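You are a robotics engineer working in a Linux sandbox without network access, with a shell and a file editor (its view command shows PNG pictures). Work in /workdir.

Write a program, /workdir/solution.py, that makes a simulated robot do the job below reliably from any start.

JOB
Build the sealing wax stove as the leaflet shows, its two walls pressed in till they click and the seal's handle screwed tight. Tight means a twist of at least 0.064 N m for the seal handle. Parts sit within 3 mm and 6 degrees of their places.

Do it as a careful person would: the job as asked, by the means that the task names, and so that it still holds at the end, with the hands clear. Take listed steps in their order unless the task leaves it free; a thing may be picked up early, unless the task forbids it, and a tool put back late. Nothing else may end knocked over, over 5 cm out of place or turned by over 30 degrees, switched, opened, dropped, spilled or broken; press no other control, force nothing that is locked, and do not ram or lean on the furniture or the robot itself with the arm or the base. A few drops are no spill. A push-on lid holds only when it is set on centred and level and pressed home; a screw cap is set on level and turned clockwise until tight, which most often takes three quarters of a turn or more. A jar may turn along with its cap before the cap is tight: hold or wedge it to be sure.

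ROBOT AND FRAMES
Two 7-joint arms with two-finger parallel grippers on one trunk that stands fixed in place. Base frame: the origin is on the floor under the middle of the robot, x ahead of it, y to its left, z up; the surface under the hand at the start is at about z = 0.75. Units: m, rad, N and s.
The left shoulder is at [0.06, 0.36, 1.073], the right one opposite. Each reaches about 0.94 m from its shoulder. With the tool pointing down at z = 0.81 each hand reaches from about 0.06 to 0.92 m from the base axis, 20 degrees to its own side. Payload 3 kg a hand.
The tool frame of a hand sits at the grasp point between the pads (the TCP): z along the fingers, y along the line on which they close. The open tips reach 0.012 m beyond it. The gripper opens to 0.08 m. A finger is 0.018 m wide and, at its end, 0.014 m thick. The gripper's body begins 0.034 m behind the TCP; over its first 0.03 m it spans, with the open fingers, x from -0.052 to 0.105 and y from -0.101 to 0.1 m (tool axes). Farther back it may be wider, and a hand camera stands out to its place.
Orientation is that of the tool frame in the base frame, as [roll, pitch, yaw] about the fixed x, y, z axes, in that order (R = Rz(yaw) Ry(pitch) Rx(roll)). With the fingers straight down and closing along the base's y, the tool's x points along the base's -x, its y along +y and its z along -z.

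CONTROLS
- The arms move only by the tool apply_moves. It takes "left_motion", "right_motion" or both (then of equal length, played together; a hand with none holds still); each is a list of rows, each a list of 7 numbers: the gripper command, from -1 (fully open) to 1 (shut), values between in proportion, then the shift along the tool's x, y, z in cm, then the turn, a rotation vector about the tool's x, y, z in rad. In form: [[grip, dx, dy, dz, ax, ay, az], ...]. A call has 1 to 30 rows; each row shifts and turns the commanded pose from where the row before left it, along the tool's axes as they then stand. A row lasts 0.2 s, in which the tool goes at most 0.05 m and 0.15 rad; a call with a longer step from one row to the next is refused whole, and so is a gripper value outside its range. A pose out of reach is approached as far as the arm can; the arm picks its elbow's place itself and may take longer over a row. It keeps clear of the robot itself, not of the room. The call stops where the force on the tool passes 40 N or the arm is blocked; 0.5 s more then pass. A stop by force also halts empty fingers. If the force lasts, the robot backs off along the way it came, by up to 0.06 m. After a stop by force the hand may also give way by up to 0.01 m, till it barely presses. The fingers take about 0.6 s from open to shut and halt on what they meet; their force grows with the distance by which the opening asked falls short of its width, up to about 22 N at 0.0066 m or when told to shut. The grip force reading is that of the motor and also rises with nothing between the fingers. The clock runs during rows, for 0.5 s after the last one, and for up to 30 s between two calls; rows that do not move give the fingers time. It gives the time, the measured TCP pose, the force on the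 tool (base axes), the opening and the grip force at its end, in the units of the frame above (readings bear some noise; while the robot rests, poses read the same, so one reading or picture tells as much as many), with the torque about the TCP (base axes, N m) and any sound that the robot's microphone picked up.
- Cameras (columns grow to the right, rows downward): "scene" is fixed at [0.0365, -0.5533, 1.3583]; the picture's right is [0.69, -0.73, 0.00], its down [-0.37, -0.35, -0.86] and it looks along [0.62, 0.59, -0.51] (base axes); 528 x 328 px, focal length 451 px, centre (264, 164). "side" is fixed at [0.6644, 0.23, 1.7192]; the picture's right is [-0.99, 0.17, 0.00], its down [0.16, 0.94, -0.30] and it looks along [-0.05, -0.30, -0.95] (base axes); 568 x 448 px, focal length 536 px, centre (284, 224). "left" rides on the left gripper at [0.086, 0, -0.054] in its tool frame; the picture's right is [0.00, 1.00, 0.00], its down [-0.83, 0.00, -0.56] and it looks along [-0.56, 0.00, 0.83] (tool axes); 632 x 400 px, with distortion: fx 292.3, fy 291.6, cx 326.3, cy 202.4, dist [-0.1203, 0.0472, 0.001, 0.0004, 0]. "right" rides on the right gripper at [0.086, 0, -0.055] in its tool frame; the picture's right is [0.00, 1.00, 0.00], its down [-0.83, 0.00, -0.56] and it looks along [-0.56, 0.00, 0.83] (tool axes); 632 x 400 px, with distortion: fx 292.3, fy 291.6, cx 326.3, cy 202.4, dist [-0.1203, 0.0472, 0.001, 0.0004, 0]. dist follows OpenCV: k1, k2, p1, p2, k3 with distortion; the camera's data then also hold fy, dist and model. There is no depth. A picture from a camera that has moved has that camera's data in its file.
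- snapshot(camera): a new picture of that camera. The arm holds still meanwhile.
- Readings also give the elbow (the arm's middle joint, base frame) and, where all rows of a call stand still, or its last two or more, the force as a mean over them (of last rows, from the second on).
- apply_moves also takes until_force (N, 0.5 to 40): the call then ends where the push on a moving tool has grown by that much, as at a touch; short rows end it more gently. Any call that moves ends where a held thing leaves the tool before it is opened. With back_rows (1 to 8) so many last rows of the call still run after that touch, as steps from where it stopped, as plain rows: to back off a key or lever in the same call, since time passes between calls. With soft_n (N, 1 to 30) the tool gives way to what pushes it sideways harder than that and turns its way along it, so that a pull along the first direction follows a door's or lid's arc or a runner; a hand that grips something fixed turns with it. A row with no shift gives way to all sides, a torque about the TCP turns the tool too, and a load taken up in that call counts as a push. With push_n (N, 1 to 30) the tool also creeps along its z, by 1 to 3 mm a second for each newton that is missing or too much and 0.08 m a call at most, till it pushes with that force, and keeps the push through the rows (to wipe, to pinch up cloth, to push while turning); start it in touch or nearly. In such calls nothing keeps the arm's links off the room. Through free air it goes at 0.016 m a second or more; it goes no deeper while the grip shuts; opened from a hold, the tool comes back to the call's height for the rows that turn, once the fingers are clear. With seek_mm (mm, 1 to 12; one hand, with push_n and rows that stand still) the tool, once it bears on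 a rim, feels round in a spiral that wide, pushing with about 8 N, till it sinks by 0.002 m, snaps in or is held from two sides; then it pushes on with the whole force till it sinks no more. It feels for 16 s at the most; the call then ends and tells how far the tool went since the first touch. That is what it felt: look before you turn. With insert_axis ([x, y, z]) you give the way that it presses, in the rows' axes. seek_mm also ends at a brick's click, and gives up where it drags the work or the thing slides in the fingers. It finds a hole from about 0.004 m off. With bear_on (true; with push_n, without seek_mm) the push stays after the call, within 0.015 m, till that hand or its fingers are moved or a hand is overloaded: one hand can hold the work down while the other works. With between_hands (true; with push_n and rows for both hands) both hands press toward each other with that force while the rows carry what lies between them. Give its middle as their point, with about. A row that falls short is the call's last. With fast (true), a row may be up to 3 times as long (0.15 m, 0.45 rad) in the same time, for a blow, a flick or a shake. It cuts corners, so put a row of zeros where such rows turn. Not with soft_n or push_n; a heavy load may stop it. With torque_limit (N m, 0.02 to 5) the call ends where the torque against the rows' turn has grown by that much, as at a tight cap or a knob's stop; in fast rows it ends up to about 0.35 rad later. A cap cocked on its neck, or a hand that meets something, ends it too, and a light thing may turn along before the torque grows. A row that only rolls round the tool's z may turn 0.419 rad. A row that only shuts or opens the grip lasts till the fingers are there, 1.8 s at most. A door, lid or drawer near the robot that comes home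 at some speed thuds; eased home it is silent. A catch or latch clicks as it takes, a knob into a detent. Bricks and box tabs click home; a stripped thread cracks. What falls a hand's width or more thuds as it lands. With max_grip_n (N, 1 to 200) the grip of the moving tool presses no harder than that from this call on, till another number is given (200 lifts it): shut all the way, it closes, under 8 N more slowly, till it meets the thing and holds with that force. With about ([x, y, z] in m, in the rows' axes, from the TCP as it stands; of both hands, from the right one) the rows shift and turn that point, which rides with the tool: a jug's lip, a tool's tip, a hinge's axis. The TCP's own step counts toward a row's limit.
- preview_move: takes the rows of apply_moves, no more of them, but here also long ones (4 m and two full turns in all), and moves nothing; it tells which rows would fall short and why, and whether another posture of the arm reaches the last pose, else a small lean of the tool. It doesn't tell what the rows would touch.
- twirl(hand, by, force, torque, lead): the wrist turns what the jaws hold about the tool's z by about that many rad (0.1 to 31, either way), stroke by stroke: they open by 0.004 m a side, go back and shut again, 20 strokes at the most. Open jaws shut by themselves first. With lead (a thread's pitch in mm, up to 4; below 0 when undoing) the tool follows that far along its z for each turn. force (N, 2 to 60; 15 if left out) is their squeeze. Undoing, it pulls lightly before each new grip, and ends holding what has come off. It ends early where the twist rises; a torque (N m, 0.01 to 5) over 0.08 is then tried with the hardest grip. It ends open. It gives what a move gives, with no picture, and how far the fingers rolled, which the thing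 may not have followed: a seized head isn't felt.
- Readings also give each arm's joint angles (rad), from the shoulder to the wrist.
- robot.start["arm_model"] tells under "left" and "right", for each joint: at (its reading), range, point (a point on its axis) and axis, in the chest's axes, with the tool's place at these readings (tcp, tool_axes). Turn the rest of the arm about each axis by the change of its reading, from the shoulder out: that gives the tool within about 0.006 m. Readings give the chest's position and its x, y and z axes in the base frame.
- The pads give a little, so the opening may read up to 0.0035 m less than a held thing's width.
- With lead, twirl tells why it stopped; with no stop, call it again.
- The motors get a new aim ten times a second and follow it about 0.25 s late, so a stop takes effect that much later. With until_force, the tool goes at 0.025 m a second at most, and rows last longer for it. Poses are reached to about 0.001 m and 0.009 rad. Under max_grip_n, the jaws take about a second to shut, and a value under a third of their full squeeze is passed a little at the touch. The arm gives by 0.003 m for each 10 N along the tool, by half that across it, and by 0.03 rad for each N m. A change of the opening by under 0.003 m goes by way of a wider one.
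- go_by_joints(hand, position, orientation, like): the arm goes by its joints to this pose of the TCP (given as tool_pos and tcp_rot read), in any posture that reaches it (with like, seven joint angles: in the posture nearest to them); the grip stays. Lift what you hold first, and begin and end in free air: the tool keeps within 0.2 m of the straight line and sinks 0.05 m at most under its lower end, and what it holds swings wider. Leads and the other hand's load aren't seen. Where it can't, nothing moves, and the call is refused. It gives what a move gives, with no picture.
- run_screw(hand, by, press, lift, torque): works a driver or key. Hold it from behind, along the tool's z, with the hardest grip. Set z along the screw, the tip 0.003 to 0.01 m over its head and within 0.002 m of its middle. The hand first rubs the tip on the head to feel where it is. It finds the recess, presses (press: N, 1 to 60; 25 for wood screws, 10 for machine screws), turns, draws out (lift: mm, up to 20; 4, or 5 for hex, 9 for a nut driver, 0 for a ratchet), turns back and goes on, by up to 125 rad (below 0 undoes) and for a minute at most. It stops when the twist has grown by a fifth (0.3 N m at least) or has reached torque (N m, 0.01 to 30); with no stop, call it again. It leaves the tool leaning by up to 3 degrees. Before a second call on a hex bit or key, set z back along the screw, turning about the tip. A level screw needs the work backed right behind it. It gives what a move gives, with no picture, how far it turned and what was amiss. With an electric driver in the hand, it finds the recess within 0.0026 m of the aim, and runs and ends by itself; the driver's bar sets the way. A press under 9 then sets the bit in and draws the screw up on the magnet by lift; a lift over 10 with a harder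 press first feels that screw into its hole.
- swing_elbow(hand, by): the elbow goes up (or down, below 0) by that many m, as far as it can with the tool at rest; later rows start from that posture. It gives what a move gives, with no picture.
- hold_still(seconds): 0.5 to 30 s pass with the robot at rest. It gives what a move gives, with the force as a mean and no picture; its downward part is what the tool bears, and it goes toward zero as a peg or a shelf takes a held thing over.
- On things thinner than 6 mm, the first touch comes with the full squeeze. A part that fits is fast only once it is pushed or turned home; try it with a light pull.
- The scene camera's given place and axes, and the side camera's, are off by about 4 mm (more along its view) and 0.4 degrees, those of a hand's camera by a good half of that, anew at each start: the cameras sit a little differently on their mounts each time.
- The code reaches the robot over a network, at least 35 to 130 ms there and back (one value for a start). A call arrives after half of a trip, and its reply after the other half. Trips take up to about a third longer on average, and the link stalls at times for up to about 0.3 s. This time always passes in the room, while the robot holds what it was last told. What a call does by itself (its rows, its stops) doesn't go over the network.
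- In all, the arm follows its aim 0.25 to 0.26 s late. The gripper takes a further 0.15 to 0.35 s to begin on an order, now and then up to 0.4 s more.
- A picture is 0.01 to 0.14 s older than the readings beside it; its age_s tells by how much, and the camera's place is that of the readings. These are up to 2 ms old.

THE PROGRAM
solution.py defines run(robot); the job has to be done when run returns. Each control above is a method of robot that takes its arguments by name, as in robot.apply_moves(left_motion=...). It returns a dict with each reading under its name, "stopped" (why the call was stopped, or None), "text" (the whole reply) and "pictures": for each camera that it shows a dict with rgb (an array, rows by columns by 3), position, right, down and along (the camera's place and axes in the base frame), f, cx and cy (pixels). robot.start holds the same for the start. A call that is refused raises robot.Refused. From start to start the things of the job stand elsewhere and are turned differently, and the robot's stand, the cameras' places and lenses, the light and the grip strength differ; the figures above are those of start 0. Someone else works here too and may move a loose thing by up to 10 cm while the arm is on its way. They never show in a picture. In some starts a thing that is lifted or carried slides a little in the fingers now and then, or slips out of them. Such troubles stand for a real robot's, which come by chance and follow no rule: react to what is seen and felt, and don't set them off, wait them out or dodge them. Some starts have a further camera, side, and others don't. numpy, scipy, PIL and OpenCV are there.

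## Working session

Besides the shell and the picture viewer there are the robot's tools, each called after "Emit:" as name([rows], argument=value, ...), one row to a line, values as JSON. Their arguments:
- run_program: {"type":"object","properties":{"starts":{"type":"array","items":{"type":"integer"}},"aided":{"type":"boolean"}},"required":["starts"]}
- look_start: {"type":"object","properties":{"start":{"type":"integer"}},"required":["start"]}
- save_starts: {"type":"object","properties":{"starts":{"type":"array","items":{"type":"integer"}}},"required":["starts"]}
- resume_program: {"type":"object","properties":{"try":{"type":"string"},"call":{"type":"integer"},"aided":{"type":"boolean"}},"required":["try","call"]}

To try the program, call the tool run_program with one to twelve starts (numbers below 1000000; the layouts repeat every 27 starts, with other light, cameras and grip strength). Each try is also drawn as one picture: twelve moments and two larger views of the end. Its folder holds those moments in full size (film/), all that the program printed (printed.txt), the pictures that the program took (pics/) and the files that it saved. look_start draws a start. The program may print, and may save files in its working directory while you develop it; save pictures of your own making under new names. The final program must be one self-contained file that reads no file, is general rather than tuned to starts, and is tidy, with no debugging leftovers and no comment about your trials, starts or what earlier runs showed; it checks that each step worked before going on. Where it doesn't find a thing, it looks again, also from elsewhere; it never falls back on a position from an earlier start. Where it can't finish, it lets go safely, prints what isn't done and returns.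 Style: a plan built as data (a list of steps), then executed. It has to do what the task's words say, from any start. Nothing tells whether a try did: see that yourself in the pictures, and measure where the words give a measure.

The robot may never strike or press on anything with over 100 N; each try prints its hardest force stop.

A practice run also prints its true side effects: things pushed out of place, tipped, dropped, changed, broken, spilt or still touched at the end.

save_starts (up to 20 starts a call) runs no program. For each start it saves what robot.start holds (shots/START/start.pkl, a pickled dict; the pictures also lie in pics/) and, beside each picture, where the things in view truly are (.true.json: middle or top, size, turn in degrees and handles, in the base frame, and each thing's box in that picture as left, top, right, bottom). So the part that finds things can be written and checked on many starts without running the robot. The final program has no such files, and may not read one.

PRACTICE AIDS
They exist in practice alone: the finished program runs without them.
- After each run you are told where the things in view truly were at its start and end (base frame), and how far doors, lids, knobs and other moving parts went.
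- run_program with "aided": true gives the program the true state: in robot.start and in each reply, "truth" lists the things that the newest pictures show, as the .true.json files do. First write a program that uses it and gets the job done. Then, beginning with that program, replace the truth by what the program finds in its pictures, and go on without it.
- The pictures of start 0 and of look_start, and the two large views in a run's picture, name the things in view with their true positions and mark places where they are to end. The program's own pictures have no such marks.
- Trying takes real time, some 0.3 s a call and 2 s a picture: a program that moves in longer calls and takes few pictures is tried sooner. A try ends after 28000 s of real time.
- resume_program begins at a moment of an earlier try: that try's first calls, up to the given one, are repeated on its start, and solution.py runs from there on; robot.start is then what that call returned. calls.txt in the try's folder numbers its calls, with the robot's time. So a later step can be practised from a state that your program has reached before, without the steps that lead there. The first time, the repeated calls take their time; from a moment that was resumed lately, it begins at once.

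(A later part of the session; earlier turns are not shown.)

```bash
cd /workdir; cat src/f_lookout.py
```

```text
from e_bench import *  # dev


# ---------------------------------------------------------------------------- finding things

SEARCH_ORDER = ("hob", "first wall", "second wall", "seal handle", "seal head", "pan", "pot", "tea light")
SURVEYS = (
    {"left": ((-0.2, -0.02), (-0.06, -0.02)), "right": ((0.36, -0.02), (0.2, -0.02), (0.05, -0.02))},
    {"left": ((-0.27, 0.05), (-0.1, -0.09)), "right": ((0.44, 0.05), (0.28, -0.09), (0.12, 0.05))},
    {"left": ((-0.27, -0.09), (-0.1, 0.05)), "right": ((0.44, -0.09), (0.28, 0.05), (0.12, -0.09))},
)
NEAR_AREA, WIDE_AREA = ((-0.29, 0.45), (-0.17, 0.135)), ((-0.38, 0.55), (-0.2, 0.24))
RACKS = {HOB: [(-205, -55, 8)], WALL: [(-174, 56, 0), (-234, 56, 0)]}
CLOSE_STANDS = ((0.14, 0.07, 0), (0.14, -0.07, 0))
OTHER_STANDS = ((0.17, 0, 50 * DEG), (0.17, 0, -50 * DEG))
WIDE_STANDS = ((0.27, 0.06, 0), (0.27, -0.06, 0))
FLAT = np.array([1, 1, 0, 0, 0, 0])
YAW = np.array([0, 0, 0, 0, 0, 1])


class Lookout:
    """Finds the things of the job and keeps the bench's knowledge of them up to date."""

    def __init__(self, bench):
        self.bench, self.bodies = bench, bench.bodies
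        self.seated = []
        self.merits = {}  # dev
        self.surveys = itertools.cycle(SURVEYS)

    def survey(self):
        """Pictures of the whole work place, each time from other places."""
        targets, views = next(self.surveys), []
        for arm in self.bench.arms:
            for x, y in targets[arm.side]:
                views += self.bench.look(arm, carry(self.bodies["board"].pose, np.array([x, y, 0])), [(0.25, 0, 0)])
        return views

    def find_board(self, views):
        middle = Body(BOARD, pose((0.6, 0, BOARD_TOP), -Z * math.pi / 2))
        finder = Finder(BOARD, views, self.bench.scene(), 800)
        board = finder.sweep(middle, 0.1 * FLAT + 0.5 * YAW, 0.03 * FLAT + 0.1 * YAW, edges=0)[0]
        board = refine(board, views, self.bench.scene(), 0.02 * FLAT + 0.03 * YAW, (10, 6, 4, 3))
        evidence, size = finder.colour_fit(views, board.middle[None], board.pose[None, :3, :3])
        if evidence[0] < 0.3 * size[0]:
            return False
        self.set_board(board.pose if board.pose[0, 1] > 0 else board.pose @ spins(2)[1])
        return True

    def set_board(self, place):
        self.bodies.update(board=Body(BOARD, place), rests=Body(RESTS, place), rails=Body(RAILS, place))
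        self.bench.heading = math.atan2(place[1, 1], place[0, 1])

    def find_leaflet(self, views):
        """The leaflet leans back behind the board."""
        board = self.bodies["board"].pose
        behind = Body(LEAFLET_FOOT, board @ pose((0, 0.14, TABLE_TOP - BOARD_TOP), -X * 25 * DEG))
        scene, spread = self.bench.scene("leaflet"), (0.02, 0.006, 0, 0, 0, 0.02)
        face = Finder(LEAFLET_FOOT, views, scene, 600).sweep(behind, (0.08, 0.012, 0, 0, 0, 0.04), spread, board[:3, :3])[0]
        self.bodies["leaflet"] = Body(LEAFLET, refine(face, views, scene, spread, (4, 3, 2), board[:3, :3]).pose)

    def move_slab(self, slab):
        """Takes note of the slab's place; the parts in it go along."""
        for name in self.seated:
            self.bodies[name] = Body(KINDS[name].shape, slab.pose @ inverse(self.bodies["slab"].pose) @ self.bodies[name].pose)
        self.bodies["slab"] = slab

    def find_slab(self, views):
        scene = self.bench.scene("slab", *self.seated)
        middle = Body(SLAB, shifted(self.bodies["board"].pose, Z * (SLAB_TOP - BOARD_TOP)))
        finder = Finder(SLAB, views, scene, 600)
        slab = finder.sweep(middle, (0.1, 0.05, 0, 0, 0, 3), 0.02 * FLAT + 0.2 * YAW, middle.pose[:3, :3], edges=0)[0]
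        views = finder.nearest_views(slab.middle)
        if not views:
            return False
        slabs = [refine(Body(SLAB, slab.pose @ way), views, scene, 0.01 * FLAT + 0.05 * YAW, (8, 5, 3, 2, 1.5))
                 for way in spins(2)]
        shares = [support(slab, views, scene) for slab in slabs]
        log("slab support", np.round(shares, 2))  # dev
        if max(shares) > 0.3:
            self.move_slab(slabs[np.argmax(shares)])
        return max(shares) > 0.3

    def calibrate(self, arm):
        """Finds how the hand's camera sits on its mount, by seeing the slab from several sides."""
        slab, turn = self.bodies["slab"].pose, arm.outward * 55 * DEG
        views = self.bench.look(arm, slab[:3, 3], [(0.17, 0, -turn), (0.13, 0, 0), (0.19, 0, turn)])

        def model(numbers, view):
            return inverse(view.given @ pose(numbers[3:6], numbers[6:])) @ slab @ pose((*numbers[:2], 0), Z * numbers[2])

        if len(views) > 1:
            numbers = align(SLAB, views, self.bench.scene("slab"), model,
                            [0.01, 0.01, 0.05, 0.003, 0.003, 0.004, 0.006, 0.006, 0.006], (10, 8, 6, 4, 3, 2, 1.5, 1.5))
            arm.mount = pose(numbers[3:6], numbers[6:])
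            self.move_slab(Body(SLAB, slab @ pose((*numbers[:2], 0), Z * numbers[2])))
            log("mount", arm.side, (numbers * 1000).round(1), [round(support(self.bodies["slab"], [v], self.bench.scene("slab")), 2) for v in views])  # dev
        return views, all(support(self.bodies["slab"], [view], self.bench.scene("slab")) > 0.3 for view in views)

    def guesses(self, name):
        """Where the part was last seen, and the racks on the board that are made for it."""
        shape, board = KINDS[name].shape, self.bodies["board"].pose
        racks = [Body(shape, board @ pose(np.array(place) * MM)) for place in RACKS.get(shape, ())]
        free = [rack for rack in racks if all(length(rack.middle - body.middle) > 0.02
                                              for body in self.bench.scene(name) if body.shape is shape)]
        return [self.bodies[name], *free] if name in self.bodies else free

    def candidates(self, name, views, area, tilts, enough):
        """What in these pictures may be the part, each with its merit, best first."""
        finder, found = Finder(KINDS[name].shape, views, self.bench.scene(name)), []
        places = grid(shifted(self.bodies["board"].pose, Z * 12 * MM), *area)
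        for body, merit in itertools.chain(map(finder.confirm, self.guesses(name)), finder.search(places, tilts)):
            log("  candidate", name, round(merit, 2), body and describe(body))  # dev
            if merit > LIKELY / 2:
                found.append((body, merit))
            if merit > enough:
                break
        return sorted(found, key=lambda each: -each[1])

    def best_candidate(self, name, views):
        return next(iter(self.candidates(name, views, WIDE_AREA, KINDS[name].tilts, SURE)), (None, 0.0))

    def locate(self, name, arm=None):
        """Sees the part from close by, after a search if it is not where it was. Gives the pictures."""
        leads, searches = self.guesses(name)[:1], 0
        for _ in range(10):
            if not leads:
                if searches == len(SURVEYS):
                    break
                searches += 1
                leads = [body for body, _ in self.candidates(name, self.survey(), WIDE_AREA, KINDS[name].tilts, SURE)]
                continue
            lead = self.bodies[name] = leads.pop(0)
            looker = arm or self.bench.nearest_arm(lead.middle)
            views = self.bench.look(looker, lead.middle, CLOSE_STANDS)
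            body, merit = self.best_candidate(name, views)
            if merit < SURE:
                views += self.bench.look(looker, (body if merit > LIKELY else lead).middle, OTHER_STANDS)
                body, merit = self.best_candidate(name, views)
            del self.bodies[name]
            if merit > LIKELY and length(body.middle - lead.middle) < 0.035:
                self.bodies[name] = body
                check(name, body)  # dev
                return views
            if merit > LIKELY:
                leads.insert(0, body)
        raise Trouble(f"the {name} is not to be seen")

    def still_there(self, name, view):
        """Tells whether the picture shows the part where it was last seen."""
        body, scene = self.bodies[name], self.bench.scene(name)
        seen = refine(body, [view], scene, 2 * MM * FLAT, (4, 3, 2))
        merit = Finder(body.shape, [view], scene).merit(seen)
        log("  still there", name, round(merit, 2), ((seen.middle - body.middle) * 1000).round(1))  # dev
        return merit > 0.7 * LIKELY and length(seen.middle - body.middle) < 2.5 * MM

    def track_slab(self, views):
        """Fits the slab anew to the pictures; tells whether it is still about where it was."""
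        scene = self.bench.scene("slab") + [body for view in views for body in view.arm.load(view.tool)]
        slab = refine(self.bodies["slab"], views, scene, 2 * MM * FLAT + 0.02 * YAW, (5, 3, 2, 1.5))
        share = support(slab, views, scene)
        log("  slab", round(share, 2), describe(slab))  # dev
        if share > 0.3:
            self.move_slab(slab)
        return share > 0.3

    def follow_slab(self, arm):
        """Finds the slab after it has been moved."""
        for attempt in range(1 + len(SURVEYS)):
            views = self.survey() if attempt else self.bench.look(arm, self.bodies["slab"].middle, WIDE_STANDS)
            if self.find_slab(views):
                if self.track_slab(self.bench.look(arm, self.bodies["slab"].middle, CLOSE_STANDS)):
                    return
        raise Trouble("the slab is not to be seen")

    def shows_seated(self, name, views):
        """Tells whether the pictures show the part where its seat is."""
        seat, scene = self.bodies[name], self.bench.scene(name)
        seen = refine(seat, views, scene, FREE_SPREAD * 0.5, (4, 3, 2, 1.5))
        share, shift = support(seen, views, scene), seen.middle - seat.middle
        turn = turn_of(inverse(seat.pose) @ seen.pose)
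        log("VERIFY", name, "share %.2f" % share, (shift * 1000).round(1), (turn / DEG).round(1))  # dev
        check(name, seat)  # dev
        return share > 0.35 and length(shift[:2]) < 2.5 * MM and abs(shift[2]) < 2 * MM \
            and length(turn[:2]) < 6 * DEG and abs(turn[2]) < 4 * DEG

    def is_covered(self, name, views):
        """Tells whether other things hide most of the part in these pictures."""
        shown, whole = (sum(len(view.outline(self.bodies[name], scene)) for view in views)
                        for scene in (self.bench.scene(name), self.bench.scene(name, *self.seated)))
        return shown < 0.5 * whole

    def track_on_stud(self, name, seat, view):
        """Fits the part to a picture at all heights over its seat; tells whether it shows there."""
        scene, spread = self.bench.scene(name), FREE_SPREAD * (0.2, 0.2, 0.5, 0.2, 0.2, 0)
        bodies = [refine(Body(KINDS[name].shape, shifted(seat, Z * height * MM)), [view], scene, spread, (3, 2, 1.5))
                  for height in range(0, 10, 2)]
        shares = [support(body, [view], scene) for body in bodies]
        self.bodies[name] = bodies[np.argmax(shares)]
        log("  on stud", np.round(shares, 2), describe(self.bodies[name]), "gap %.1f" % ((self.bodies[name].pose - seat)[2, 3] * 1000))  # dev
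        return max(shares) > 0.3

    def track_load(self, view):
        """Fits the held part anew to a picture of its hand's camera; tells whether it shows there."""
        expected, axes = view.arm.load(view.tool)[0], view.tool[:3, :3]
        spread = np.array([1.5 * MM, MM, 1.5 * MM, 0.03, 0.06, 0.06])
        slid = Finder(expected.shape, [view], self.bench.scene("slab")).sweep(
            expected, (4 * MM, 0, 5 * MM, 0, 0.2, 0.05), spread * (2, 0.5, 2, 0.5, 2, 1), axes, colours=0.3)
        bodies = [refine(body, [view], [], spread, (4, 3, 2, 1.5), axes) for body in (expected, *slid[:2])]
        shares = [support(body, [view], []) - 0.06 * (body is not bodies[0]) for body in bodies]
        best = bodies[np.argmax(shares)]
        log("  load", np.round(shares, 2), "moved", (axes.T @ (best.middle - expected.middle) * 1000).round(1), (axes.T @ turn_of(best.pose @ inverse(expected.pose)) / DEG).round(1))  # dev
        check(devtools.G.part, best)  # dev
        if max(shares) > 0.25:
            view.arm.held = Body(best.shape, inverse(view.tool) @ best.pose)
        return max(shares) > 0.25

    def take_stock(self):
        """Finds board, slab, leaflet and parts, and calibrates the hands' cameras."""
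        arms = {arm.side: arm for arm in self.bench.arms}
        views = [View(picture, arms.get(camera)) for camera, picture in self.bench.robot.start["pictures"].items()]
        if not self.find_board(views):
            for arm in self.bench.arms:
                self.bench.travel(arm, pose((0.45, arm.outward * 0.22, TABLE_TOP + 0.35)) @ DOWN)
                views.append(self.bench.snap(arm))
            if not self.find_board(views):
                raise Trouble("the project board is not to be seen")
        for _ in SURVEYS:
            views = self.survey()
            self.find_leaflet(views)
            if self.find_slab(views):
                more, calibrated = zip(*map(self.calibrate, self.bench.arms[::-1]))
                if all(calibrated):
                    break
        else:
            raise Trouble("the slab is not to be seen")
        views += sum(more, [])
        self.set_board(refine(self.bodies["board"], views, self.bench.scene("board"), 5 * MM * FLAT + 0.02 * YAW, (6, 4, 3)).pose)
        log("board", describe(self.bodies["board"]))  # dev
        self.find_leaflet(views)
        log("leaflet", describe(self.bodies["leaflet"]))  # dev
        doubtful = []
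        for name in SEARCH_ORDER:
            for body, merit in self.candidates(name, views, NEAR_AREA, KINDS[name].tilts[:1], SURE - 0.06)[:1]:
                self.bodies[name] = body
                self.merits[name] = merit  # dev
                check(name, body)  # dev
                if merit > SURE - 0.06:
                    break
            else:
                doubtful.append(name)
        for name in doubtful:
            with contextlib.suppress(Trouble):
                self.locate(name)
```

```bash
cd /workdir; cat src/g_planner.py
```

```text
from f_lookout import *  # dev


# ---------------------------------------------------------------------------- choosing grasps

RELEASE = 7 * MM
LOW_GROUND = (TABLE, BOARD, RESTS)
TIPS = np.array([(9, 0, 12), (-9, 0, 12)]) * MM


@dataclass
class Hold:
    """A way to move a part: the tool's pose in the part's frame, and the part's pose at the end,
    which is its seat if the way is direct."""
    cost: float
    grasp: np.ndarray
    width: float
    target: np.ndarray
    direct: bool = False
    arm: Arm = None
    opening: float = 0.0


def squared(shortfall):
    return np.maximum(shortfall, 0) ** 2


def lean_of(tools):
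    return np.arccos(np.clip(-tools[..., 2, 2], -1, 1))


def grasps_by(grip):
    """All grasps by one grip: tool poses in the part's frame, widths, costs and families.
    Those of one family differ only in where the pads touch the part."""
    band, height = np.linspace(grip.low, grip.high, 24)[:, None] * Z * MM, grip.high - grip.low
    grasps, costs, pitches = [], [], []
    for pitch, x, z in itertools.product(range(-180, 180, 10), (-4, 0, 4), np.arange(-21, 8, 1.0)):
        grasp = pose(band.mean(0), Y * pitch * DEG) @ DOWN @ pose((x * MM, 0, z * MM))
        on_pad = carry(inverse(grasp), band) / MM
        on_pad = on_pad[(abs(on_pad[:, 0]) < 8) & (on_pad[:, 2] > -8) & (on_pad[:, 2] < 11.5)]
        bite = len(on_pad) / len(band) * height / min(height, 9)
        if bite > 0.45 and carry(grasp, TIPS)[:, 2].min() > grip.shoulder * MM:
            grasps.append(grasp)
            costs.append(grip.handicap + 3 * squared(1 - bite) + (on_pad[:, 0].mean() / 10) ** 2
                         + ((on_pad[:, 2].mean() - 3) / 14) ** 2)
            pitches.append(pitch)
    bearings = np.arange(grip.first, 360, grip.every)
    turned = np.array([pose(turn=Z * bearing * DEG) for bearing in bearings])[:, None] @ np.array(grasps)
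    return (turned.reshape(-1, 4, 4), np.full(turned.size // 16, grip.width * MM), np.tile(costs, len(bearings)),
            np.add.outer(bearings * 1e3 + grip.width * 1e7, pitches).ravel())


@functools.cache
def grasps_of(kind):
    return [np.concatenate(column) for column in zip(*map(grasps_by, kind.grips))]


def hand_corners(opening):
    """The corners of the hand, and how far each should keep from the ground."""
    bodies = hand(np.eye(4), opening)
    corners = [np.vstack([carry(body.pose, solid.corners[:, ::len(solid.outline) // 4].reshape(-1, 3))
                          for solid in body.shape.solids]) for body in bodies]
    return np.vstack(corners), np.repeat([6 * MM, 1.8 * MM, 1.8 * MM], list(map(len, corners)))


class Planner:
    """Chooses arm and grasp so that the hand is free and in reach both where it picks a part up
    and where it puts it down."""

    def __init__(self, bench):
        self.bench = bench

    def clear_of(self, tools, widths, height_at):
        """Which of the tool poses keep the hand above a surface."""
        clear = lean_of(tools) < 56 * DEG
        for width in np.unique(widths):
            chosen = clear & (widths == width)
            corners, margins = hand_corners(width + 10 * MM)
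            if chosen.any():
                points = spread_out(tools[chosen, :3, :3], corners, tools[chosen, :3, 3])
                clear[chosen] = (points[..., 2] - height_at(points) > margins).all(1)
        return clear

    def usable_grasps(self, name):
        """The part's grasps that stay above the ground where it lies."""
        grasps, widths, costs, families = grasps_of(KINDS[name])
        tools = self.bench.bodies[name].pose @ grasps
        clear = self.clear_of(tools, widths, lambda points: ground(points, self.bench.scene()))
        costs = costs + self.awkwardness(tools) + (tools[:, 2, 1] / 0.25) ** 2
        return grasps[clear], widths[clear], costs[clear], families[clear]

    def awkwardness(self, tools):
        """Upright hands are best, with the camera on the robot's side."""
        ahead = tools[..., :2, 1] @ (-math.sin(self.bench.heading), math.cos(self.bench.heading))
        lean = lean_of(tools) / (40 * DEG)
        return lean + lean ** 2 + (np.arccos(np.clip(ahead, -1, 1)) / (130 * DEG)) ** 3

    def to_seat(self, step, seat, arms):
        """The best way to move the part straight to its seat, or None."""
        grasps, widths, costs, families = self.usable_grasps(step.part)
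        sunk = -0.02 if step.part == "hob" else step.depth * MM
        clear = self.clear_of(grasps, widths, lambda points: sunk)
        if step.fastening == "screw":
            clear &= np.hypot(grasps[:, 0, 3], grasps[:, 1, 3]) + lean_of(grasps) < 1e-3
        targets = seat @ np.array(spins(KINDS[step.part].symmetry))
        holds = [Hold(costs[k] + extra, grasps[k], widths[k], target, True) for k in best_of(families, costs, clear)
                 for target, extra in zip(targets, self.awkwardness(targets @ grasps[k]))]
        return self.choose(step.part, holds, arms, ("slab", step.host))

    def spare_spots(self, name):
        """A few places on the board with much room round them."""
        board = self.bench.bodies["board"].pose
        places = grid(board, (-0.24, 0.25), (-0.075, 0.08), 0.01).reshape(-1, 3)
        things = points_of([body for body in self.bench.scene(name, "table", "board")])[::4]
        gaps = np.array([np.hypot(*(things - place)[:, :2].T).min() for place in places])
        worth = np.minimum(gaps, 0.08) - 0.12 * np.linalg.norm(places - carry(board, np.array([0.05, -0.05, 0])), axis=1)
        spots = []
        for k in np.argsort(-worth):
            if gaps[k] > 0.03 and len(spots) < 3 and all(length(places[k] - spot) > 0.07 for spot in spots):
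                spots.append(places[k])
        return spots

    def promise(self, kind, targets, seat):
        """The cost of leaving a part so. It should stand turned as in its seat, or else lie
        along the board."""
        front = np.array([math.cos(self.bench.heading), math.sin(self.bench.heading)])
        yaws = np.arctan2(targets[:, 1, 0], targets[:, 0, 0]) - math.atan2(seat[1, 0], seat[0, 0])
        standing = (1 - np.cos(yaws * kind.symmetry)) / kind.symmetry ** 2
        return np.where(targets[:, 2, 2] > 0.7, standing, 3 * abs(targets[:, :2, 2] @ front))

    def to_spare_spot(self, name, seat, arms):
        """The best way to put the part down on the board so that it is easier to take, or None."""
        kind = KINDS[name]
        grasps, widths, costs, families = self.usable_grasps(name)
        places = np.array([pose(spot, Z * (self.bench.heading + turn * DEG))
                           for spot in self.spare_spots(name) for turn in range(-150, 181, 30)])
        holds = []
        for pitch in range(-50, 51, 10):
            tool = pose(turn=Y * pitch * DEG) @ DOWN
            parts = tool @ inverse(grasps)
            heights = -spread_out(parts[:, :3, :3], kind.shape.points[::3], parts[:, :3, 3])[..., 2].min(1)
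            tools = np.array([shifted(tool, Z * height) for height in heights]).reshape(-1, 4, 4)
            tilts = np.degrees(np.arccos(np.clip(parts[:, 2, 2], -1, 1)))
            for rest in kind.tilts:
                fits = (abs(tilts - rest) < kind.slack + 4) & self.clear_of(tools, widths, lambda points: 0)
                total = costs + ((tilts - rest) / 15) ** 2 + rest / 5
                for k in best_of(families, total, fits)[:30]:
                    targets = places @ tools[k] @ inverse(grasps[k])
                    extras = self.awkwardness(places @ tools[k]) + self.promise(kind, targets, seat)
                    holds += [Hold(total[k] + extra + 0.01 * index, grasps[k], widths[k], target)
                              for index, (extra, target) in enumerate(zip(extras, targets))]
        return self.choose(name, holds, arms, ())

    def easiest(self, tools, opening, arms, *ignored):
        """Of these poses and arms, the pair that costs least."""
        options = [(self.awkwardness(tool) + self.crowding(tool, opening, *ignored) + self.strain(arm, tool), arm, tool)
                   for tool in tools for arm in arms]
        cost, arm, tool = min(options, key=lambda option: option[0], default=(math.inf, None, None))
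        if cost == math.inf:
            raise Trouble("there is no room for the hand")
        return arm, tool

    def way_down(self, name, arm, target):
        """Where on the board the held part can be put, tilted as it would be at the target."""
        level = pose(-target[:3, 3]) @ target
        level = shifted(level, -Z * points_of([Body(arm.held.shape, level)])[:, 2].min())
        tools = [pose(spot) @ spin @ level @ inverse(arm.held.pose) for spot in self.spare_spots(name) for spin in spins(8)]
        return self.easiest(tools, arm.width + RELEASE, [arm])[1] @ arm.held.pose

    def to_press(self, name):
        """The arm, and the pose in which its shut fingers touch the top of a wall."""
        top = self.bench.bodies[name].pose @ pose(Z * 58 * MM)
        tools = [top @ spin @ pose(turn=X * lean * DEG) @ DOWN @ pose(-Z * 12 * MM) for spin in spins(4) for lean in (0, 15, -15)]
        return self.easiest(tools, 0, self.bench.arms, name, "hob")

    def crowding(self, tool, opening, *ignored):
        """What it costs to have the hand here, among the things."""
        bodies = hand(tool, opening)
        gap = room(bodies, [body for body in self.bench.scene(*ignored) if body.shape not in LOW_GROUND])
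        return squared((11 * MM - gap) / (5 * MM)) if gap > 2 * MM else math.inf

    def strain(self, arm, tool):
        """What it costs the arm to come down to this pose."""
        postures = [arm.posture(tool)]
        if postures[0] is None or arm.posture(arm.raised(shifted(tool, Z * 0.05))) is None:
            return math.inf
        joints = postures[0]
        return squared((1.25 - joints[3]) / 0.35) + squared((0.55 - abs(joints[5])) / 0.2) \
            + squared((abs(joints[6]) - 2.2) / 0.4) + squared((0.02 - arm.outward * tool[1, 3]) / 0.25)

    def picking(self, name, hold):
        """What it costs to take the part so, and the opening to do it with."""
        part = self.bench.bodies[name]
        tool = part.pose @ hold.grasp
        if room(hand(tool, hold.width), [part]) < -1.5 * MM:
            return math.inf, 0.0
        ways = [(self.crowding(tool, hold.width + extra, name) + handicap, hold.width + extra)
                for extra, handicap in ((16 * MM, 0), (9 * MM, 0.7))
                if all(room(hand(shifted(tool, Z * rise * MM), hold.width + extra), [part]) > MM for rise in (0, 15))]
        return min(ways, default=(math.inf, 0.0))

    def choose(self, name, holds, arms, hosts):
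        """The hold that costs least when crowding and strain are counted in, or None."""
        known, best = {}, Hold(math.inf, None, 0, None)

        def once(label, tool, work):
            key = label, (tool.round(4) + 0.0).tobytes()
            if key not in known:
                known[key] = work()
            return known[key]

        for hold in sorted(holds, key=lambda hold: hold.cost):
            if hold.cost > best.cost - 0.05:
                break
            first, last = self.bench.bodies[name].pose @ hold.grasp, hold.target @ hold.grasp
            cost = hold.cost + once("put", last, lambda: self.crowding(last, hold.width + RELEASE, name, *hosts))
            if cost < best.cost:
                extra, opening = once("pick", first, lambda: self.picking(name, hold))
                for arm in arms:
                    total = cost + extra
                    for tool in (first, last):
                        if total < best.cost:
                            total += once(arm.side, tool, lambda: self.strain(arm, tool))
                    if total < best.cost:
                        best = Hold(total, hold.grasp, hold.width, hold.target, hold.direct, arm, opening)
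        return best if best.arm else None


def best_of(families, costs, allowed):
    """The index of the cheapest allowed member of each family, cheapest first."""
    order = np.flatnonzero(allowed)[np.argsort(costs[allowed])]
    return order[np.sort(np.unique(families[order], return_index=True)[1])]
```

```bash
cd /workdir; cat src/h_builder.py; ls dev
```

```text
from g_planner import *  # dev


# ---------------------------------------------------------------------------- building

ATTEMPTS = 8
SQUEEZE = 15
TWIST, PITCH = 0.12, 1.25


class Builder:
    """Carries out the steps of the plan and checks each of them."""

    def __init__(self, robot):
        self.robot = Listener(robot)
        self.bench = Bench(self.robot)
        self.lookout, self.planner = Lookout(self.bench), Planner(self.bench)
        self.bodies, self.seated = self.bench.bodies, self.lookout.seated
        self.arm = self.bench.arms[0]

    def seat_of(self, step):
        return self.bodies[step.host].pose @ pose(np.array(step.place) * MM)

    def plan_hold(self, step, arms):
        seat = self.seat_of(step)
        return self.planner.to_seat(step, seat, arms) or self.planner.to_spare_spot(step.part, seat, arms)

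    def prepare(self, step):
        """Sees the part with the hand that is to take it, and gives the hold."""
        if step.part not in self.bodies:
            self.lookout.locate(step.part)
        hold = self.plan_hold(step, self.bench.arms)
        for _ in range(2):
            arm = hold.arm if hold else self.bench.nearest_arm(self.bodies[step.part].middle)
            self.lookout.locate(step.part, arm)
            hold = self.plan_hold(step, self.bench.arms)
            own = self.plan_hold(step, [arm]) if hold and hold.arm is not arm else hold
            if own and own.direct == hold.direct and own.cost < hold.cost + 2:
                return own
        if not hold:
            raise Trouble(f"no hand can get at the {step.part}")
        return hold

    def grasp(self, name, hold):
        arm, body = hold.arm, self.bodies[name]
        self.arm, arm.opening, tool = arm, hold.opening, body.pose @ hold.grasp
        log("PICK", name, arm.side, "cost %.1f" % hold.cost, describe(tool), "w%.0f" % (hold.width * 1000), describe(hold.target @ hold.grasp), "" if hold.direct else "ASIDE")  # dev
        above = shifted(tool, Z * (points_of([body])[:, 2].max() - carry(tool, TIPS)[:, 2].min() + 10 * MM))
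        self.bench.travel(arm, shifted(above, Z * 15 * MM))
        arm.glide(above)
        if not self.lookout.still_there(name, self.bench.snap(arm)):
            raise Trouble(f"the {name} is no longer where it was")
        if arm.glide(tool, 4 * MM, until_force=4) and apart(arm.tool, tool)[0] > 2 * MM:
            raise Trouble(f"the fingers met something on their way down to the {name}")
        arm.set_opening(0, max_grip_n=SQUEEZE)
        if not -4.5 * MM < arm.width - hold.width < 2.5 * MM:
            raise Trouble(f"the fingers did not close on the {name} as they should")
        arm.held = Body(body.shape, shifted(inverse(hold.grasp), (inverse(arm.tool) @ tool)[:3, 3] * (1, 0, 1)))
        del self.bodies[name]

    def lift(self):
        return self.arm.glide(shifted(self.arm.tool, Z * 0.02), 5 * MM)

    def holds(self, hold):
        return bool(self.arm.held) and self.arm.width > hold.width - 4.5 * MM

    def tool_for(self, target, rise=0.0):
        """The tool's pose that has the held part at the target, or so many mm above it."""
        return shifted(target, Z * rise * MM) @ inverse(self.arm.held.pose)

    def height_over(self, target):
        """How many mm the held part is above the target."""
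        return (self.arm.load(self.arm.tool)[0].middle - carry(target, self.arm.held.shape.middle))[2] / MM

    def line_up(self, step, on_slab):
        """Brings the held part to just above its seat, and gives the pose that it will have there."""
        arm, target = self.arm, self.bodies["slab"].pose @ on_slab
        self.bench.travel(arm, arm.raised(self.tool_for(target, step.depth + 20)))
        for rise in (10, 3):
            view = self.bench.snap(arm)
            if not self.lookout.track_load(view):
                raise Trouble(f"the {step.part} does not show between the fingers")
            if not self.lookout.track_slab([view]):
                self.lookout.follow_slab(arm)
                raise Trouble("the slab was no longer where it had been")
            target = self.bodies["slab"].pose @ on_slab
            if arm.glide(self.tool_for(target, step.depth + rise), 4 * MM, until_force=5):
                raise Trouble(f"the {step.part} met something above its seat")
        arm.settle(self.tool_for(target, step.depth + 1.5))
        return target

    def push_down(self, force, **options):
        rows, down = self.arm.rows([], still=3), -self.arm.tool[2, :3]
        return self.arm.play(rows, push_n=force, insert_axis=down.tolist(), **options)

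    def insert(self, step, target):
        """Feels the held part into its seat."""
        log("  over rim", describe(self.arm.load(self.arm.tool)[0]), "target", describe(target))  # dev
        self.arm.glide(self.tool_for(target, step.slide or -1.5), MM, until_force=2.5)
        log("  height %.1f" % self.height_over(target))  # dev
        if step.fastening == "click":
            self.push_down(12, seek_mm=3)
            if self.height_over(target) > 2.5:
                raise Trouble(f"the {step.part} does not go into its slot")
        elif step.fastening == "screw":
            self.screw(step, target)
        elif not step.slide and self.height_over(target) > 2:
            self.push_down(6, seek_mm=3)
            log("  height %.1f" % self.height_over(target))  # dev
            if self.height_over(target) > step.depth - 1:
                raise Trouble(f"the {step.part} does not go into its well")

    def screw(self, step, target):
        """Turns the held part down its stud till it sits there and twice withstands the twist."""
        arm, by, held_fast = self.arm, 4, 0
        arm.held = None
        for _ in range(9):
            reply = arm.note(self.robot.twirl(hand=arm.side, by=by, force=SQUEEZE, torque=TWIST, lead=PITCH))
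            arm.opening = arm.width
            if not self.lookout.track_on_stud(step.part, target, self.bench.snap(arm)):
                raise Trouble(f"the {step.part} did not stay on its stud")
            gap = max(0, (self.bodies[step.part].pose - target)[2, 3] / MM)
            held_fast = held_fast + 1 if "twist" in (reply["stopped"] or "") and gap < 2 else 0
            if held_fast == 2:
                return
            by = min(18, 6 + gap / PITCH * 2 * math.pi)
            grip = carry(target, Z * (KINDS[step.part].grips[0].high - 3 + gap / 2) * MM)
            arm.glide(pose(grip, Z * arm.bearing(arm.tool)[6]) @ DOWN)
        raise Trouble(f"the {step.part} does not get tight")

    def let_go(self, name):
        """Opens the fingers a little and takes them straight up."""
        arm = self.arm
        if arm.opening < arm.width - 2 * MM:
            arm.set_opening(arm.width + RELEASE + 1.5 * MM)
        for body in arm.load(arm.tool):
            self.bodies[name] = body
        arm.held = None
        arm.glide(shifted(arm.tool, Z * 0.03), 8 * MM)

    def put_down(self, name, target):
        self.bench.travel(self.arm, self.arm.raised(self.tool_for(target, 25)))
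        self.lookout.track_load(self.bench.snap(self.arm))
        self.arm.glide(self.tool_for(target, 8), 5 * MM, until_force=4)
        self.arm.glide(self.tool_for(target, -5), MM, until_force=2.5)
        self.let_go(name)

    def put_in(self, step, hold):
        """Takes the held part to its seat, with a few tries."""
        on_slab = inverse(self.bodies["slab"].pose) @ hold.target
        for tries_left in (2, 1, 0):
            try:
                return self.insert(step, self.line_up(step, on_slab))
            except Trouble as trouble:
                if not tries_left or not self.holds(hold):
                    raise
                print(f"Trying again, as {trouble}.")
                log("TROUBLE", trouble)  # dev
                self.lift()

    def free_hand(self, name, hold):
        """Leaves the hand empty and clear after trouble."""
        arm = self.arm
        if hold and self.holds(hold):
            with contextlib.suppress(Trouble):
                self.lift()
                return self.put_down(name, self.planner.way_down(name, arm, hold.target))
        for body in arm.load(arm.tool):
            fall = Z * (TABLE_TOP - points_of([body])[:, 2].min())
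            if self.holds(hold):
                arm.glide(shifted(arm.tool, fall), 2 * MM, until_force=2.5)
            else:
                self.bodies[name], arm.held = Body(body.shape, shifted(body.pose, fall)), None
        self.let_go(name)

    def verify(self, step):
        """Sees from two sides, or else from two more, whether the part sits in its seat."""
        for stands in (CLOSE_STANDS, OTHER_STANDS):
            views = self.bench.look(self.arm, self.bodies[step.part].middle, stands)
            if views and not self.lookout.track_slab(views):
                self.lookout.follow_slab(self.arm)
            elif views and self.lookout.shows_seated(step.part, views):
                return True
        print(f"The {step.part} is not seen in its seat.")
        log("TROUBLE not in seat", step.part)  # dev
        self.seated.remove(step.part)
        return False

    def inspect(self):
        """Tells whether all that has been fitted is still seen in its place."""
        middle = self.bodies["slab"].middle + Z * 0.03
        self.arm = self.bench.nearest_arm(middle)
        views = self.bench.look(self.arm, middle, CLOSE_STANDS)
        if not self.lookout.track_slab(views):
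            self.lookout.follow_slab(self.arm)
        return all([self.lookout.is_covered(step.part, views) or self.lookout.shows_seated(step.part, views)
                    or self.verify(step) for step in PLAN if step.part in self.seated])

    def press_walls(self):
        """Presses on the walls for as long as not all of them have been heard to click and stay."""
        walls = [step.part for step in PLAN if step.fastening == "click" and step.part in self.seated]
        for name in walls[::-1] * 3:
            if self.robot.sounds.count("snap") - self.robot.sounds.count("pop") >= len(walls):
                return
            self.arm, tool = self.planner.to_press(name)
            log("PRESS", name, self.arm.side, describe(tool))  # dev
            self.arm.opening = 0
            self.bench.travel(self.arm, shifted(tool, Z * 0.02))
            self.arm.glide(shifted(tool, Z * 5 * MM), 5 * MM)
            self.arm.glide(shifted(tool, -Z * 3 * MM), MM, until_force=2.5)
            self.push_down(10)
            self.lift()
        if self.robot.sounds.count("snap") - self.robot.sounds.count("pop") < len(walls):
            raise Trouble("a wall does not stay clicked in")

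    def is_on_stud(self, step):
        offset = (self.bodies[step.part].pose - self.seat_of(step))[:3, 3]
        return step.fastening == "screw" and length(offset) < 12 * MM and self.bodies[step.part].tilt < 10 * DEG

    def attempt(self, step):
        """One try at a step. It may end with the part put down where it is easier to take."""
        hold = None
        try:
            hold = self.prepare(step)
            started = self.is_on_stud(step)
            self.grasp(step.part, hold)
            if started:
                self.screw(step, self.seat_of(step))
            elif self.lift() or not self.holds(hold):
                raise Trouble(f"the {step.part} did not come up with the hand")
            elif hold.direct:
                self.put_in(step, hold)
            else:
                return self.put_down(step.part, hold.target)
            self.let_go(step.part)
            self.bodies[step.part] = Body(KINDS[step.part].shape, self.seat_of(step))
            self.seated.append(step.part)
            self.verify(step)
        except Trouble as trouble:
            print(f"Trying again, as {trouble}.")
            log("TROUBLE", trouble)  # dev
            self.free_hand(step.part, hold)
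            if hold and self.seated:
                self.inspect()

    def open_steps(self):
        return [step for step in PLAN if step.part not in self.seated
                and step.part in devtools.CONF.get('only', step.part)  # dev
                ]

    def build(self):
        if not devtools.restore(self, globals()):  # dev
            self.lookout.take_stock()
        attempts = collections.Counter()
        while self.open_steps() or not self.inspect():
            step = self.open_steps()[0]
            attempts[step] += 1
            if attempts[step] > ATTEMPTS:
                raise Trouble(f"the {step.part} could not be fitted")
            devtools.G.part = step.part; devtools.keep(self, step.part)  # dev
            self.attempt(step)
            self.press_walls()


def run(robot):
    robot = devtools.Spy(robot)  # dev
    builder = Builder(robot)
    try:
        builder.build()
        print("The stove is built.")
    except Trouble as trouble:
        print(f"Stopped, as {trouble}. Not done: {', '.join(step.part for step in builder.open_steps()) or 'the last check'}.")
    for arm in builder.bench.arms:
        with contextlib.suppress(Trouble):
            builder.bench.park(arm)
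base.py
collect.py
conf.json
data.py
dims.py
ed.py
fake.py
h1.py
lib.py
m1.py
m2.py
m3.py
m4.py
m5.py
m6.py
m7.py
meas.py
mont.py
mounts.pkl
report.py
t1.py
t10.py
t11.py
t12.py
t13.py
t14.py
t15.py
t16.py
t17.py
t2.py
t3.py
t4.py
t5.py
t6.py
t7.py
t8.py
t9.py
x25.npy
```

```bash
cd /workdir; for s in 1 3 8 10 11 12; do echo "== $s"; ls runs/017_start$s | head -8 | tr '\n' ' '; echo; tail -n 3 runs/017_start$s/log.txt | cut -c1-200; tail -n 5 runs/017_start$s/printed.txt | cut -c1-200; done; dmesg 2>/dev/null | tail -20; cat /sys/fs/cgroup/memory.events /sys/fs/cgroup/memory.peak /sys/fs/cgroup/memory.max 2>/dev/null; df -h /workdir | tail -1; du -sh runs
```

```text
== 1
log.txt pics printed.txt snap001.pkl snap002.pkl snap003.pkl snap004.pkl snap005.pkl 
  50.3 c36 s11     TRUTH first wall err [-0.2  1.7 -0.5] tilt 0/0 yaw -88/-88.0
  50.3 c36 s11   candidate second wall 0.24 (556.0 270.5 759.0) T0.0 y-88.5
  50.3 c36 s11   candidate second wall 0.42 (543.9 268.1 759.6) T0.0 y-87.4
== 3
log.txt pics printed.txt snap001.pkl snap002.pkl snap003.pkl snap004.pkl snap005.pkl 
  43.4 c36 s11   candidate second wall -0.0 (742.9 -240.4 750.0) T6.8 y-135.9
  43.4 c36 s11   candidate second wall -0.0 (595.9 -85.1 749.7) T9.6 y134.5
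  43.4 c36 s11     TRUTH second wall err [ 0.6  0.9 -1. ] tilt 0/0 yaw 135/-45.0
== 8
calls.txt film film.png log.txt pics printed.txt snap001.pkl snap002.pkl 
 221.2 c61 s19   candidate tea light 0.78 (642.9 -200.4 759.2) T0.0 y-98.7
 221.2 c61 s19     TRUTH tea light err [-0.1  0.6  0.2] tilt 0/0 yaw -99/171.0
 221.2 c61 s19 PICK tea light right cost 1.0 (644.8 -200.2 780.1) T170.0 y-173.7 w38 (494.1 -109.9 793.6) T170.0 y173.9 
== 10
log.txt pics printed.txt snap001.pkl snap002.pkl snap003.pkl snap004.pkl snap005.pkl 
  49.6 c36 s11     TRUTH first wall err [ 0.5  1.2 -0.3] tilt 0/0 yaw -88/-89.0
  49.6 c36 s11   candidate second wall 0.32 (599.7 127.1 760.8) T0.0 y-87.9
  49.6 c36 s11   candidate second wall 0.37 (591.8 131.9 773.0) T39.3 y-86.0
== 11
calls.txt film film.png log.txt pics printed.txt snap001.pkl snap002.pkl 
  41.2 c36 s11     TRUTH pan err [ 1.1 -1.1  0.6] tilt 0/0 yaw -117/-117.0
  41.2 c36 s11   candidate pot 0.71 (748.5 -245.0 755.5) T20.9 y178.4
  41.2 c36 s11     TRUTH pot err [ 1.1 -1.3  0.2] tilt 21/21 yaw 178/180.0
== 12
log.txt pics printed.txt snap001.pkl snap002.pkl snap003.pkl snap004.pkl snap005.pkl 
  40.8 c36 s11   candidate second wall -0.0 (479.9 -180.5 756.7) T14.4 y-178.8
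  40.8 c36 s11   candidate second wall -0.0 (571.7 -305.8 750.7) T25.3 y-9.9
  40.8 c36 s11     TRUTH second wall err [ 1.3 -0.5 -0.5] tilt 0/0 yaw 90/-90.0
/dev/vda        252G  3.1G   79G   4% /
1.6G	runs
```

```bash
cd /workdir; grep -n "STATE\|TROUBLE\|stopped\|row " runs/017_start18/log.txt | cut -c1-230 | head -80
```

```text
30: 102.6 c49 s15 STATE tea light call 49 cpu 98
46: 183.1 c69 s20    > apply r {'until_force': 2.5}  row 6: touch z795.1 F [0.1, -0.5, -0.3] M [0.03, 0.0, 0.0] w37.0
48: 190.9 c70 s20    > apply r {'push_n': 6, 'insert_axis': [0.03, -0.02, 1.0], 'seek_mm': 3}  row 3: it sank and bears again, or is held from two sides z791.9 F [-0.3, -1.7, -0.3] M [-0.01, 0.01, 0.02] w37.0
53: 203.7 c78 s22 STATE first wall call 78 cpu 126
69: 258.5 c102 s27    > apply l {'until_force': 2.5}  row 8: touch z821.6 F [0.5, 0.5, 1.4] M [-0.01, -0.05, 0.0] w10.0
71: 261.4 c103 s27    > apply l {'push_n': 12, 'insert_axis': [-0.02, -0.0, 1.0], 'seek_mm': 3} ['heard: snap'] row 3: it sank and bears again, or is held from two sides z815.2 F [0.1, 0.6, 1.0] M [0.03, -0.01, 0.03] w10.0
75: 273.6 c111 s29 STATE second wall call 111 cpu 129
92: 329.2 c138 s34    > apply l {'until_force': 2.5}  row 5: touch z823.4 F [-0.6, -0.4, 0.5] M [-0.01, 0.05, 0.01] w9.9
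94: 332.2 c139 s34    > apply l {'push_n': 12, 'insert_axis': [0.01, 0.01, 1.0], 'seek_mm': 3} ['heard: snap'] row 3: it sank and bears again, or is held from two sides z816.2 F [0.4, 0.1, -0.4] M [-0.03, -0.02, 0.01] w9.9
98: 344.1 c147 s36 STATE hob call 147 cpu 131
119: 408.6 c176 s43 STATE pan call 176 cpu 135
140: 475.6 c204 s50 STATE pot call 204 cpu 141
145: 503.2 c215 s53 TROUBLE the pot is no longer where it was
153: 517.3 c222 s55 STATE pot call 222 cpu 145
163: 567.1 c240 s59    > apply r {'until_force': 2.5}  row 12: touch z780.3 F [0.2, 0.4, -0.1] M [0.01, 0.01, -0.02] w31.1
164: 571.8 c242 s59 STATE pot call 242 cpu 147
180: 623.7 c265 s64    > apply r {'until_force': 2.5}  row 7: touch z799.9 F [1.3, 0.7, -0.2] M [0.05, 0.03, -0.02] w31.3
187: 656.1 c274 s66 STATE seal head call 274 cpu 152
203: 706.1 c296 s71    > apply r {'until_force': 2.5}  row 6: touch z804.2 F [0.5, 0.2, -0.7] M [-0.01, 0.02, -0.01] w6.6
205: 711.9 c297 s71    > apply r {'push_n': 6, 'insert_axis': [-0.01, -0.01, 1.0], 'seek_mm': 3}  row 3: it sank and bears again, or is held from two sides z801.6 F [0.6, 0.5, 1.0] M [0.02, 0.02, 0.02] w6.6
210: 725.4 c305 s73 STATE seal handle call 305 cpu 155
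226: 771.5 c328 s78    > apply r {'until_force': 2.5}  row 4: touch z862.2 F [0.3, 0.0, -0.4] M [0.0, 0.01, 0.01] w23.4
229: 793.9 c329 s78        fingers rolled: 1.745 | strokes: 2 | stopped: the grip shut on nothing
231: 797.4 c331 s79    > apply r {}  row 3: the force on the tool passed its limit at 48 N (the readings are from after the stop) z868.4 F [-0.7, -0.9, 1.8] M [0.01, 0.04, 0.0] w0.0
233: 800.2 c332 s79        stops so far: 1, the hardest at 48 N | fingers rolled: 0.0 | strokes: 0 | stopped: the jaws are shut, and hold nothing
235: 803.5 c334 s80    > apply r {}  row 3: the force on the tool passed its limit at 50 N (the readings are from after the stop) z868.1 F [-1.2, -0.4, 5.4] M [0.01, 0.1, 0.01] w0.0
237: 806.3 c335 s80        stops so far: 2, the hardest at 50 N | fingers rolled: 0.0 | strokes: 0 | stopped: the jaws are shut, and hold nothing
239: 809.7 c337 s81    > apply r {}  row 4: the force on the tool passed its limit at 48 N (the readings are from after the stop) z868.2 F [-1.0, -0.1, 4.8] M [-0.02, 0.09, -0.01] w0.0
241: 812.5 c338 s81        stops so far: 3, the hardest at 50 N | fingers rolled: 0.0 | strokes: 0 | stopped: the jaws are shut, and hold nothing
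243: 815.9 c340 s82    > apply r {}  row 4: the force on the tool passed its limit at 46 N (the readings are from after the stop) z868.2 F [-0.4, -0.4, 4.8] M [0.0, 0.08, -0.03] w0.0
245: 818.7 c341 s82        stops so far: 4, the hardest at 50 N | fingers rolled: 0.0 | strokes: 0 | stopped: the jaws are shut, and hold nothing
247: 822.1 c343 s83    > apply r {}  row 4: the force on the tool passed its limit at 47 N (the readings are from after the stop) z868.2 F [-0.6, -0.7, 5.3] M [-0.07, 0.09, 0.02] w0.0
249: 824.9 c344 s83        stops so far: 5, the hardest at 50 N | fingers rolled: 0.0 | strokes: 0 | stopped: the jaws are shut, and hold nothing
251: 828.3 c346 s84    > apply r {}  row 3: the force on the tool passed its limit at 46 N (the readings are from after the stop) z868.5 F [-1.0, -0.8, 4.8] M [-0.05, 0.12, 0.01] w0.0
253: 831.1 c347 s84        stops so far: 6, the hardest at 50 N | fingers rolled: 0.0 | strokes: 0 | stopped: the jaws are shut, and hold nothing
255: 835.8 c349 s85    > apply r {}  row 3: the force on the tool passed its limit at 48 N (the readings are from after the stop) z868.2 F [-0.2, -0.1, 5.2] M [-0.03, 0.1, 0.01] w0.0
257: 838.6 c350 s85        stops so far: 7, the hardest at 50 N | fingers rolled: 0.0 | strokes: 0 | stopped: the jaws are shut, and hold nothing
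259: 842.0 c352 s86    > apply r {}  row 3: the force on the tool passed its limit at 48 N (the readings are from after the stop) z868.2 F [0.0, 0.1, 5.2] M [-0.08, 0.05, 0.01] w0.0
261: 844.8 c353 s86        stops so far: 8, the hardest at 50 N | fingers rolled: 0.0 | strokes: 0 | stopped: the jaws are shut, and hold nothing
263: 848.3 c355 s87    > apply r {}  row 4: the force on the tool passed its limit at 46 N (the readings are from after the stop) z868.1 F [0.6, -0.3, 5.6] M [0.03, 0.09, -0.01] w0.0
264: 848.3 c355 s87 TROUBLE the seal handle does not get tight
276: 860.0 c362 s89 STATE seal handle call 362 cpu 163
290:1048.8 c381 s94        stops so far: 9, the hardest at 50 N | fingers rolled: 14.992 | strokes: 7 | stopped: the twist at the wrist rose to the torque asked for
293:1066.6 c384 s95        stops so far: 9, the hardest at 50 N | fingers rolled: 0.209 | strokes: 2 | stopped: the twist at the wrist rose to the torque asked for
```

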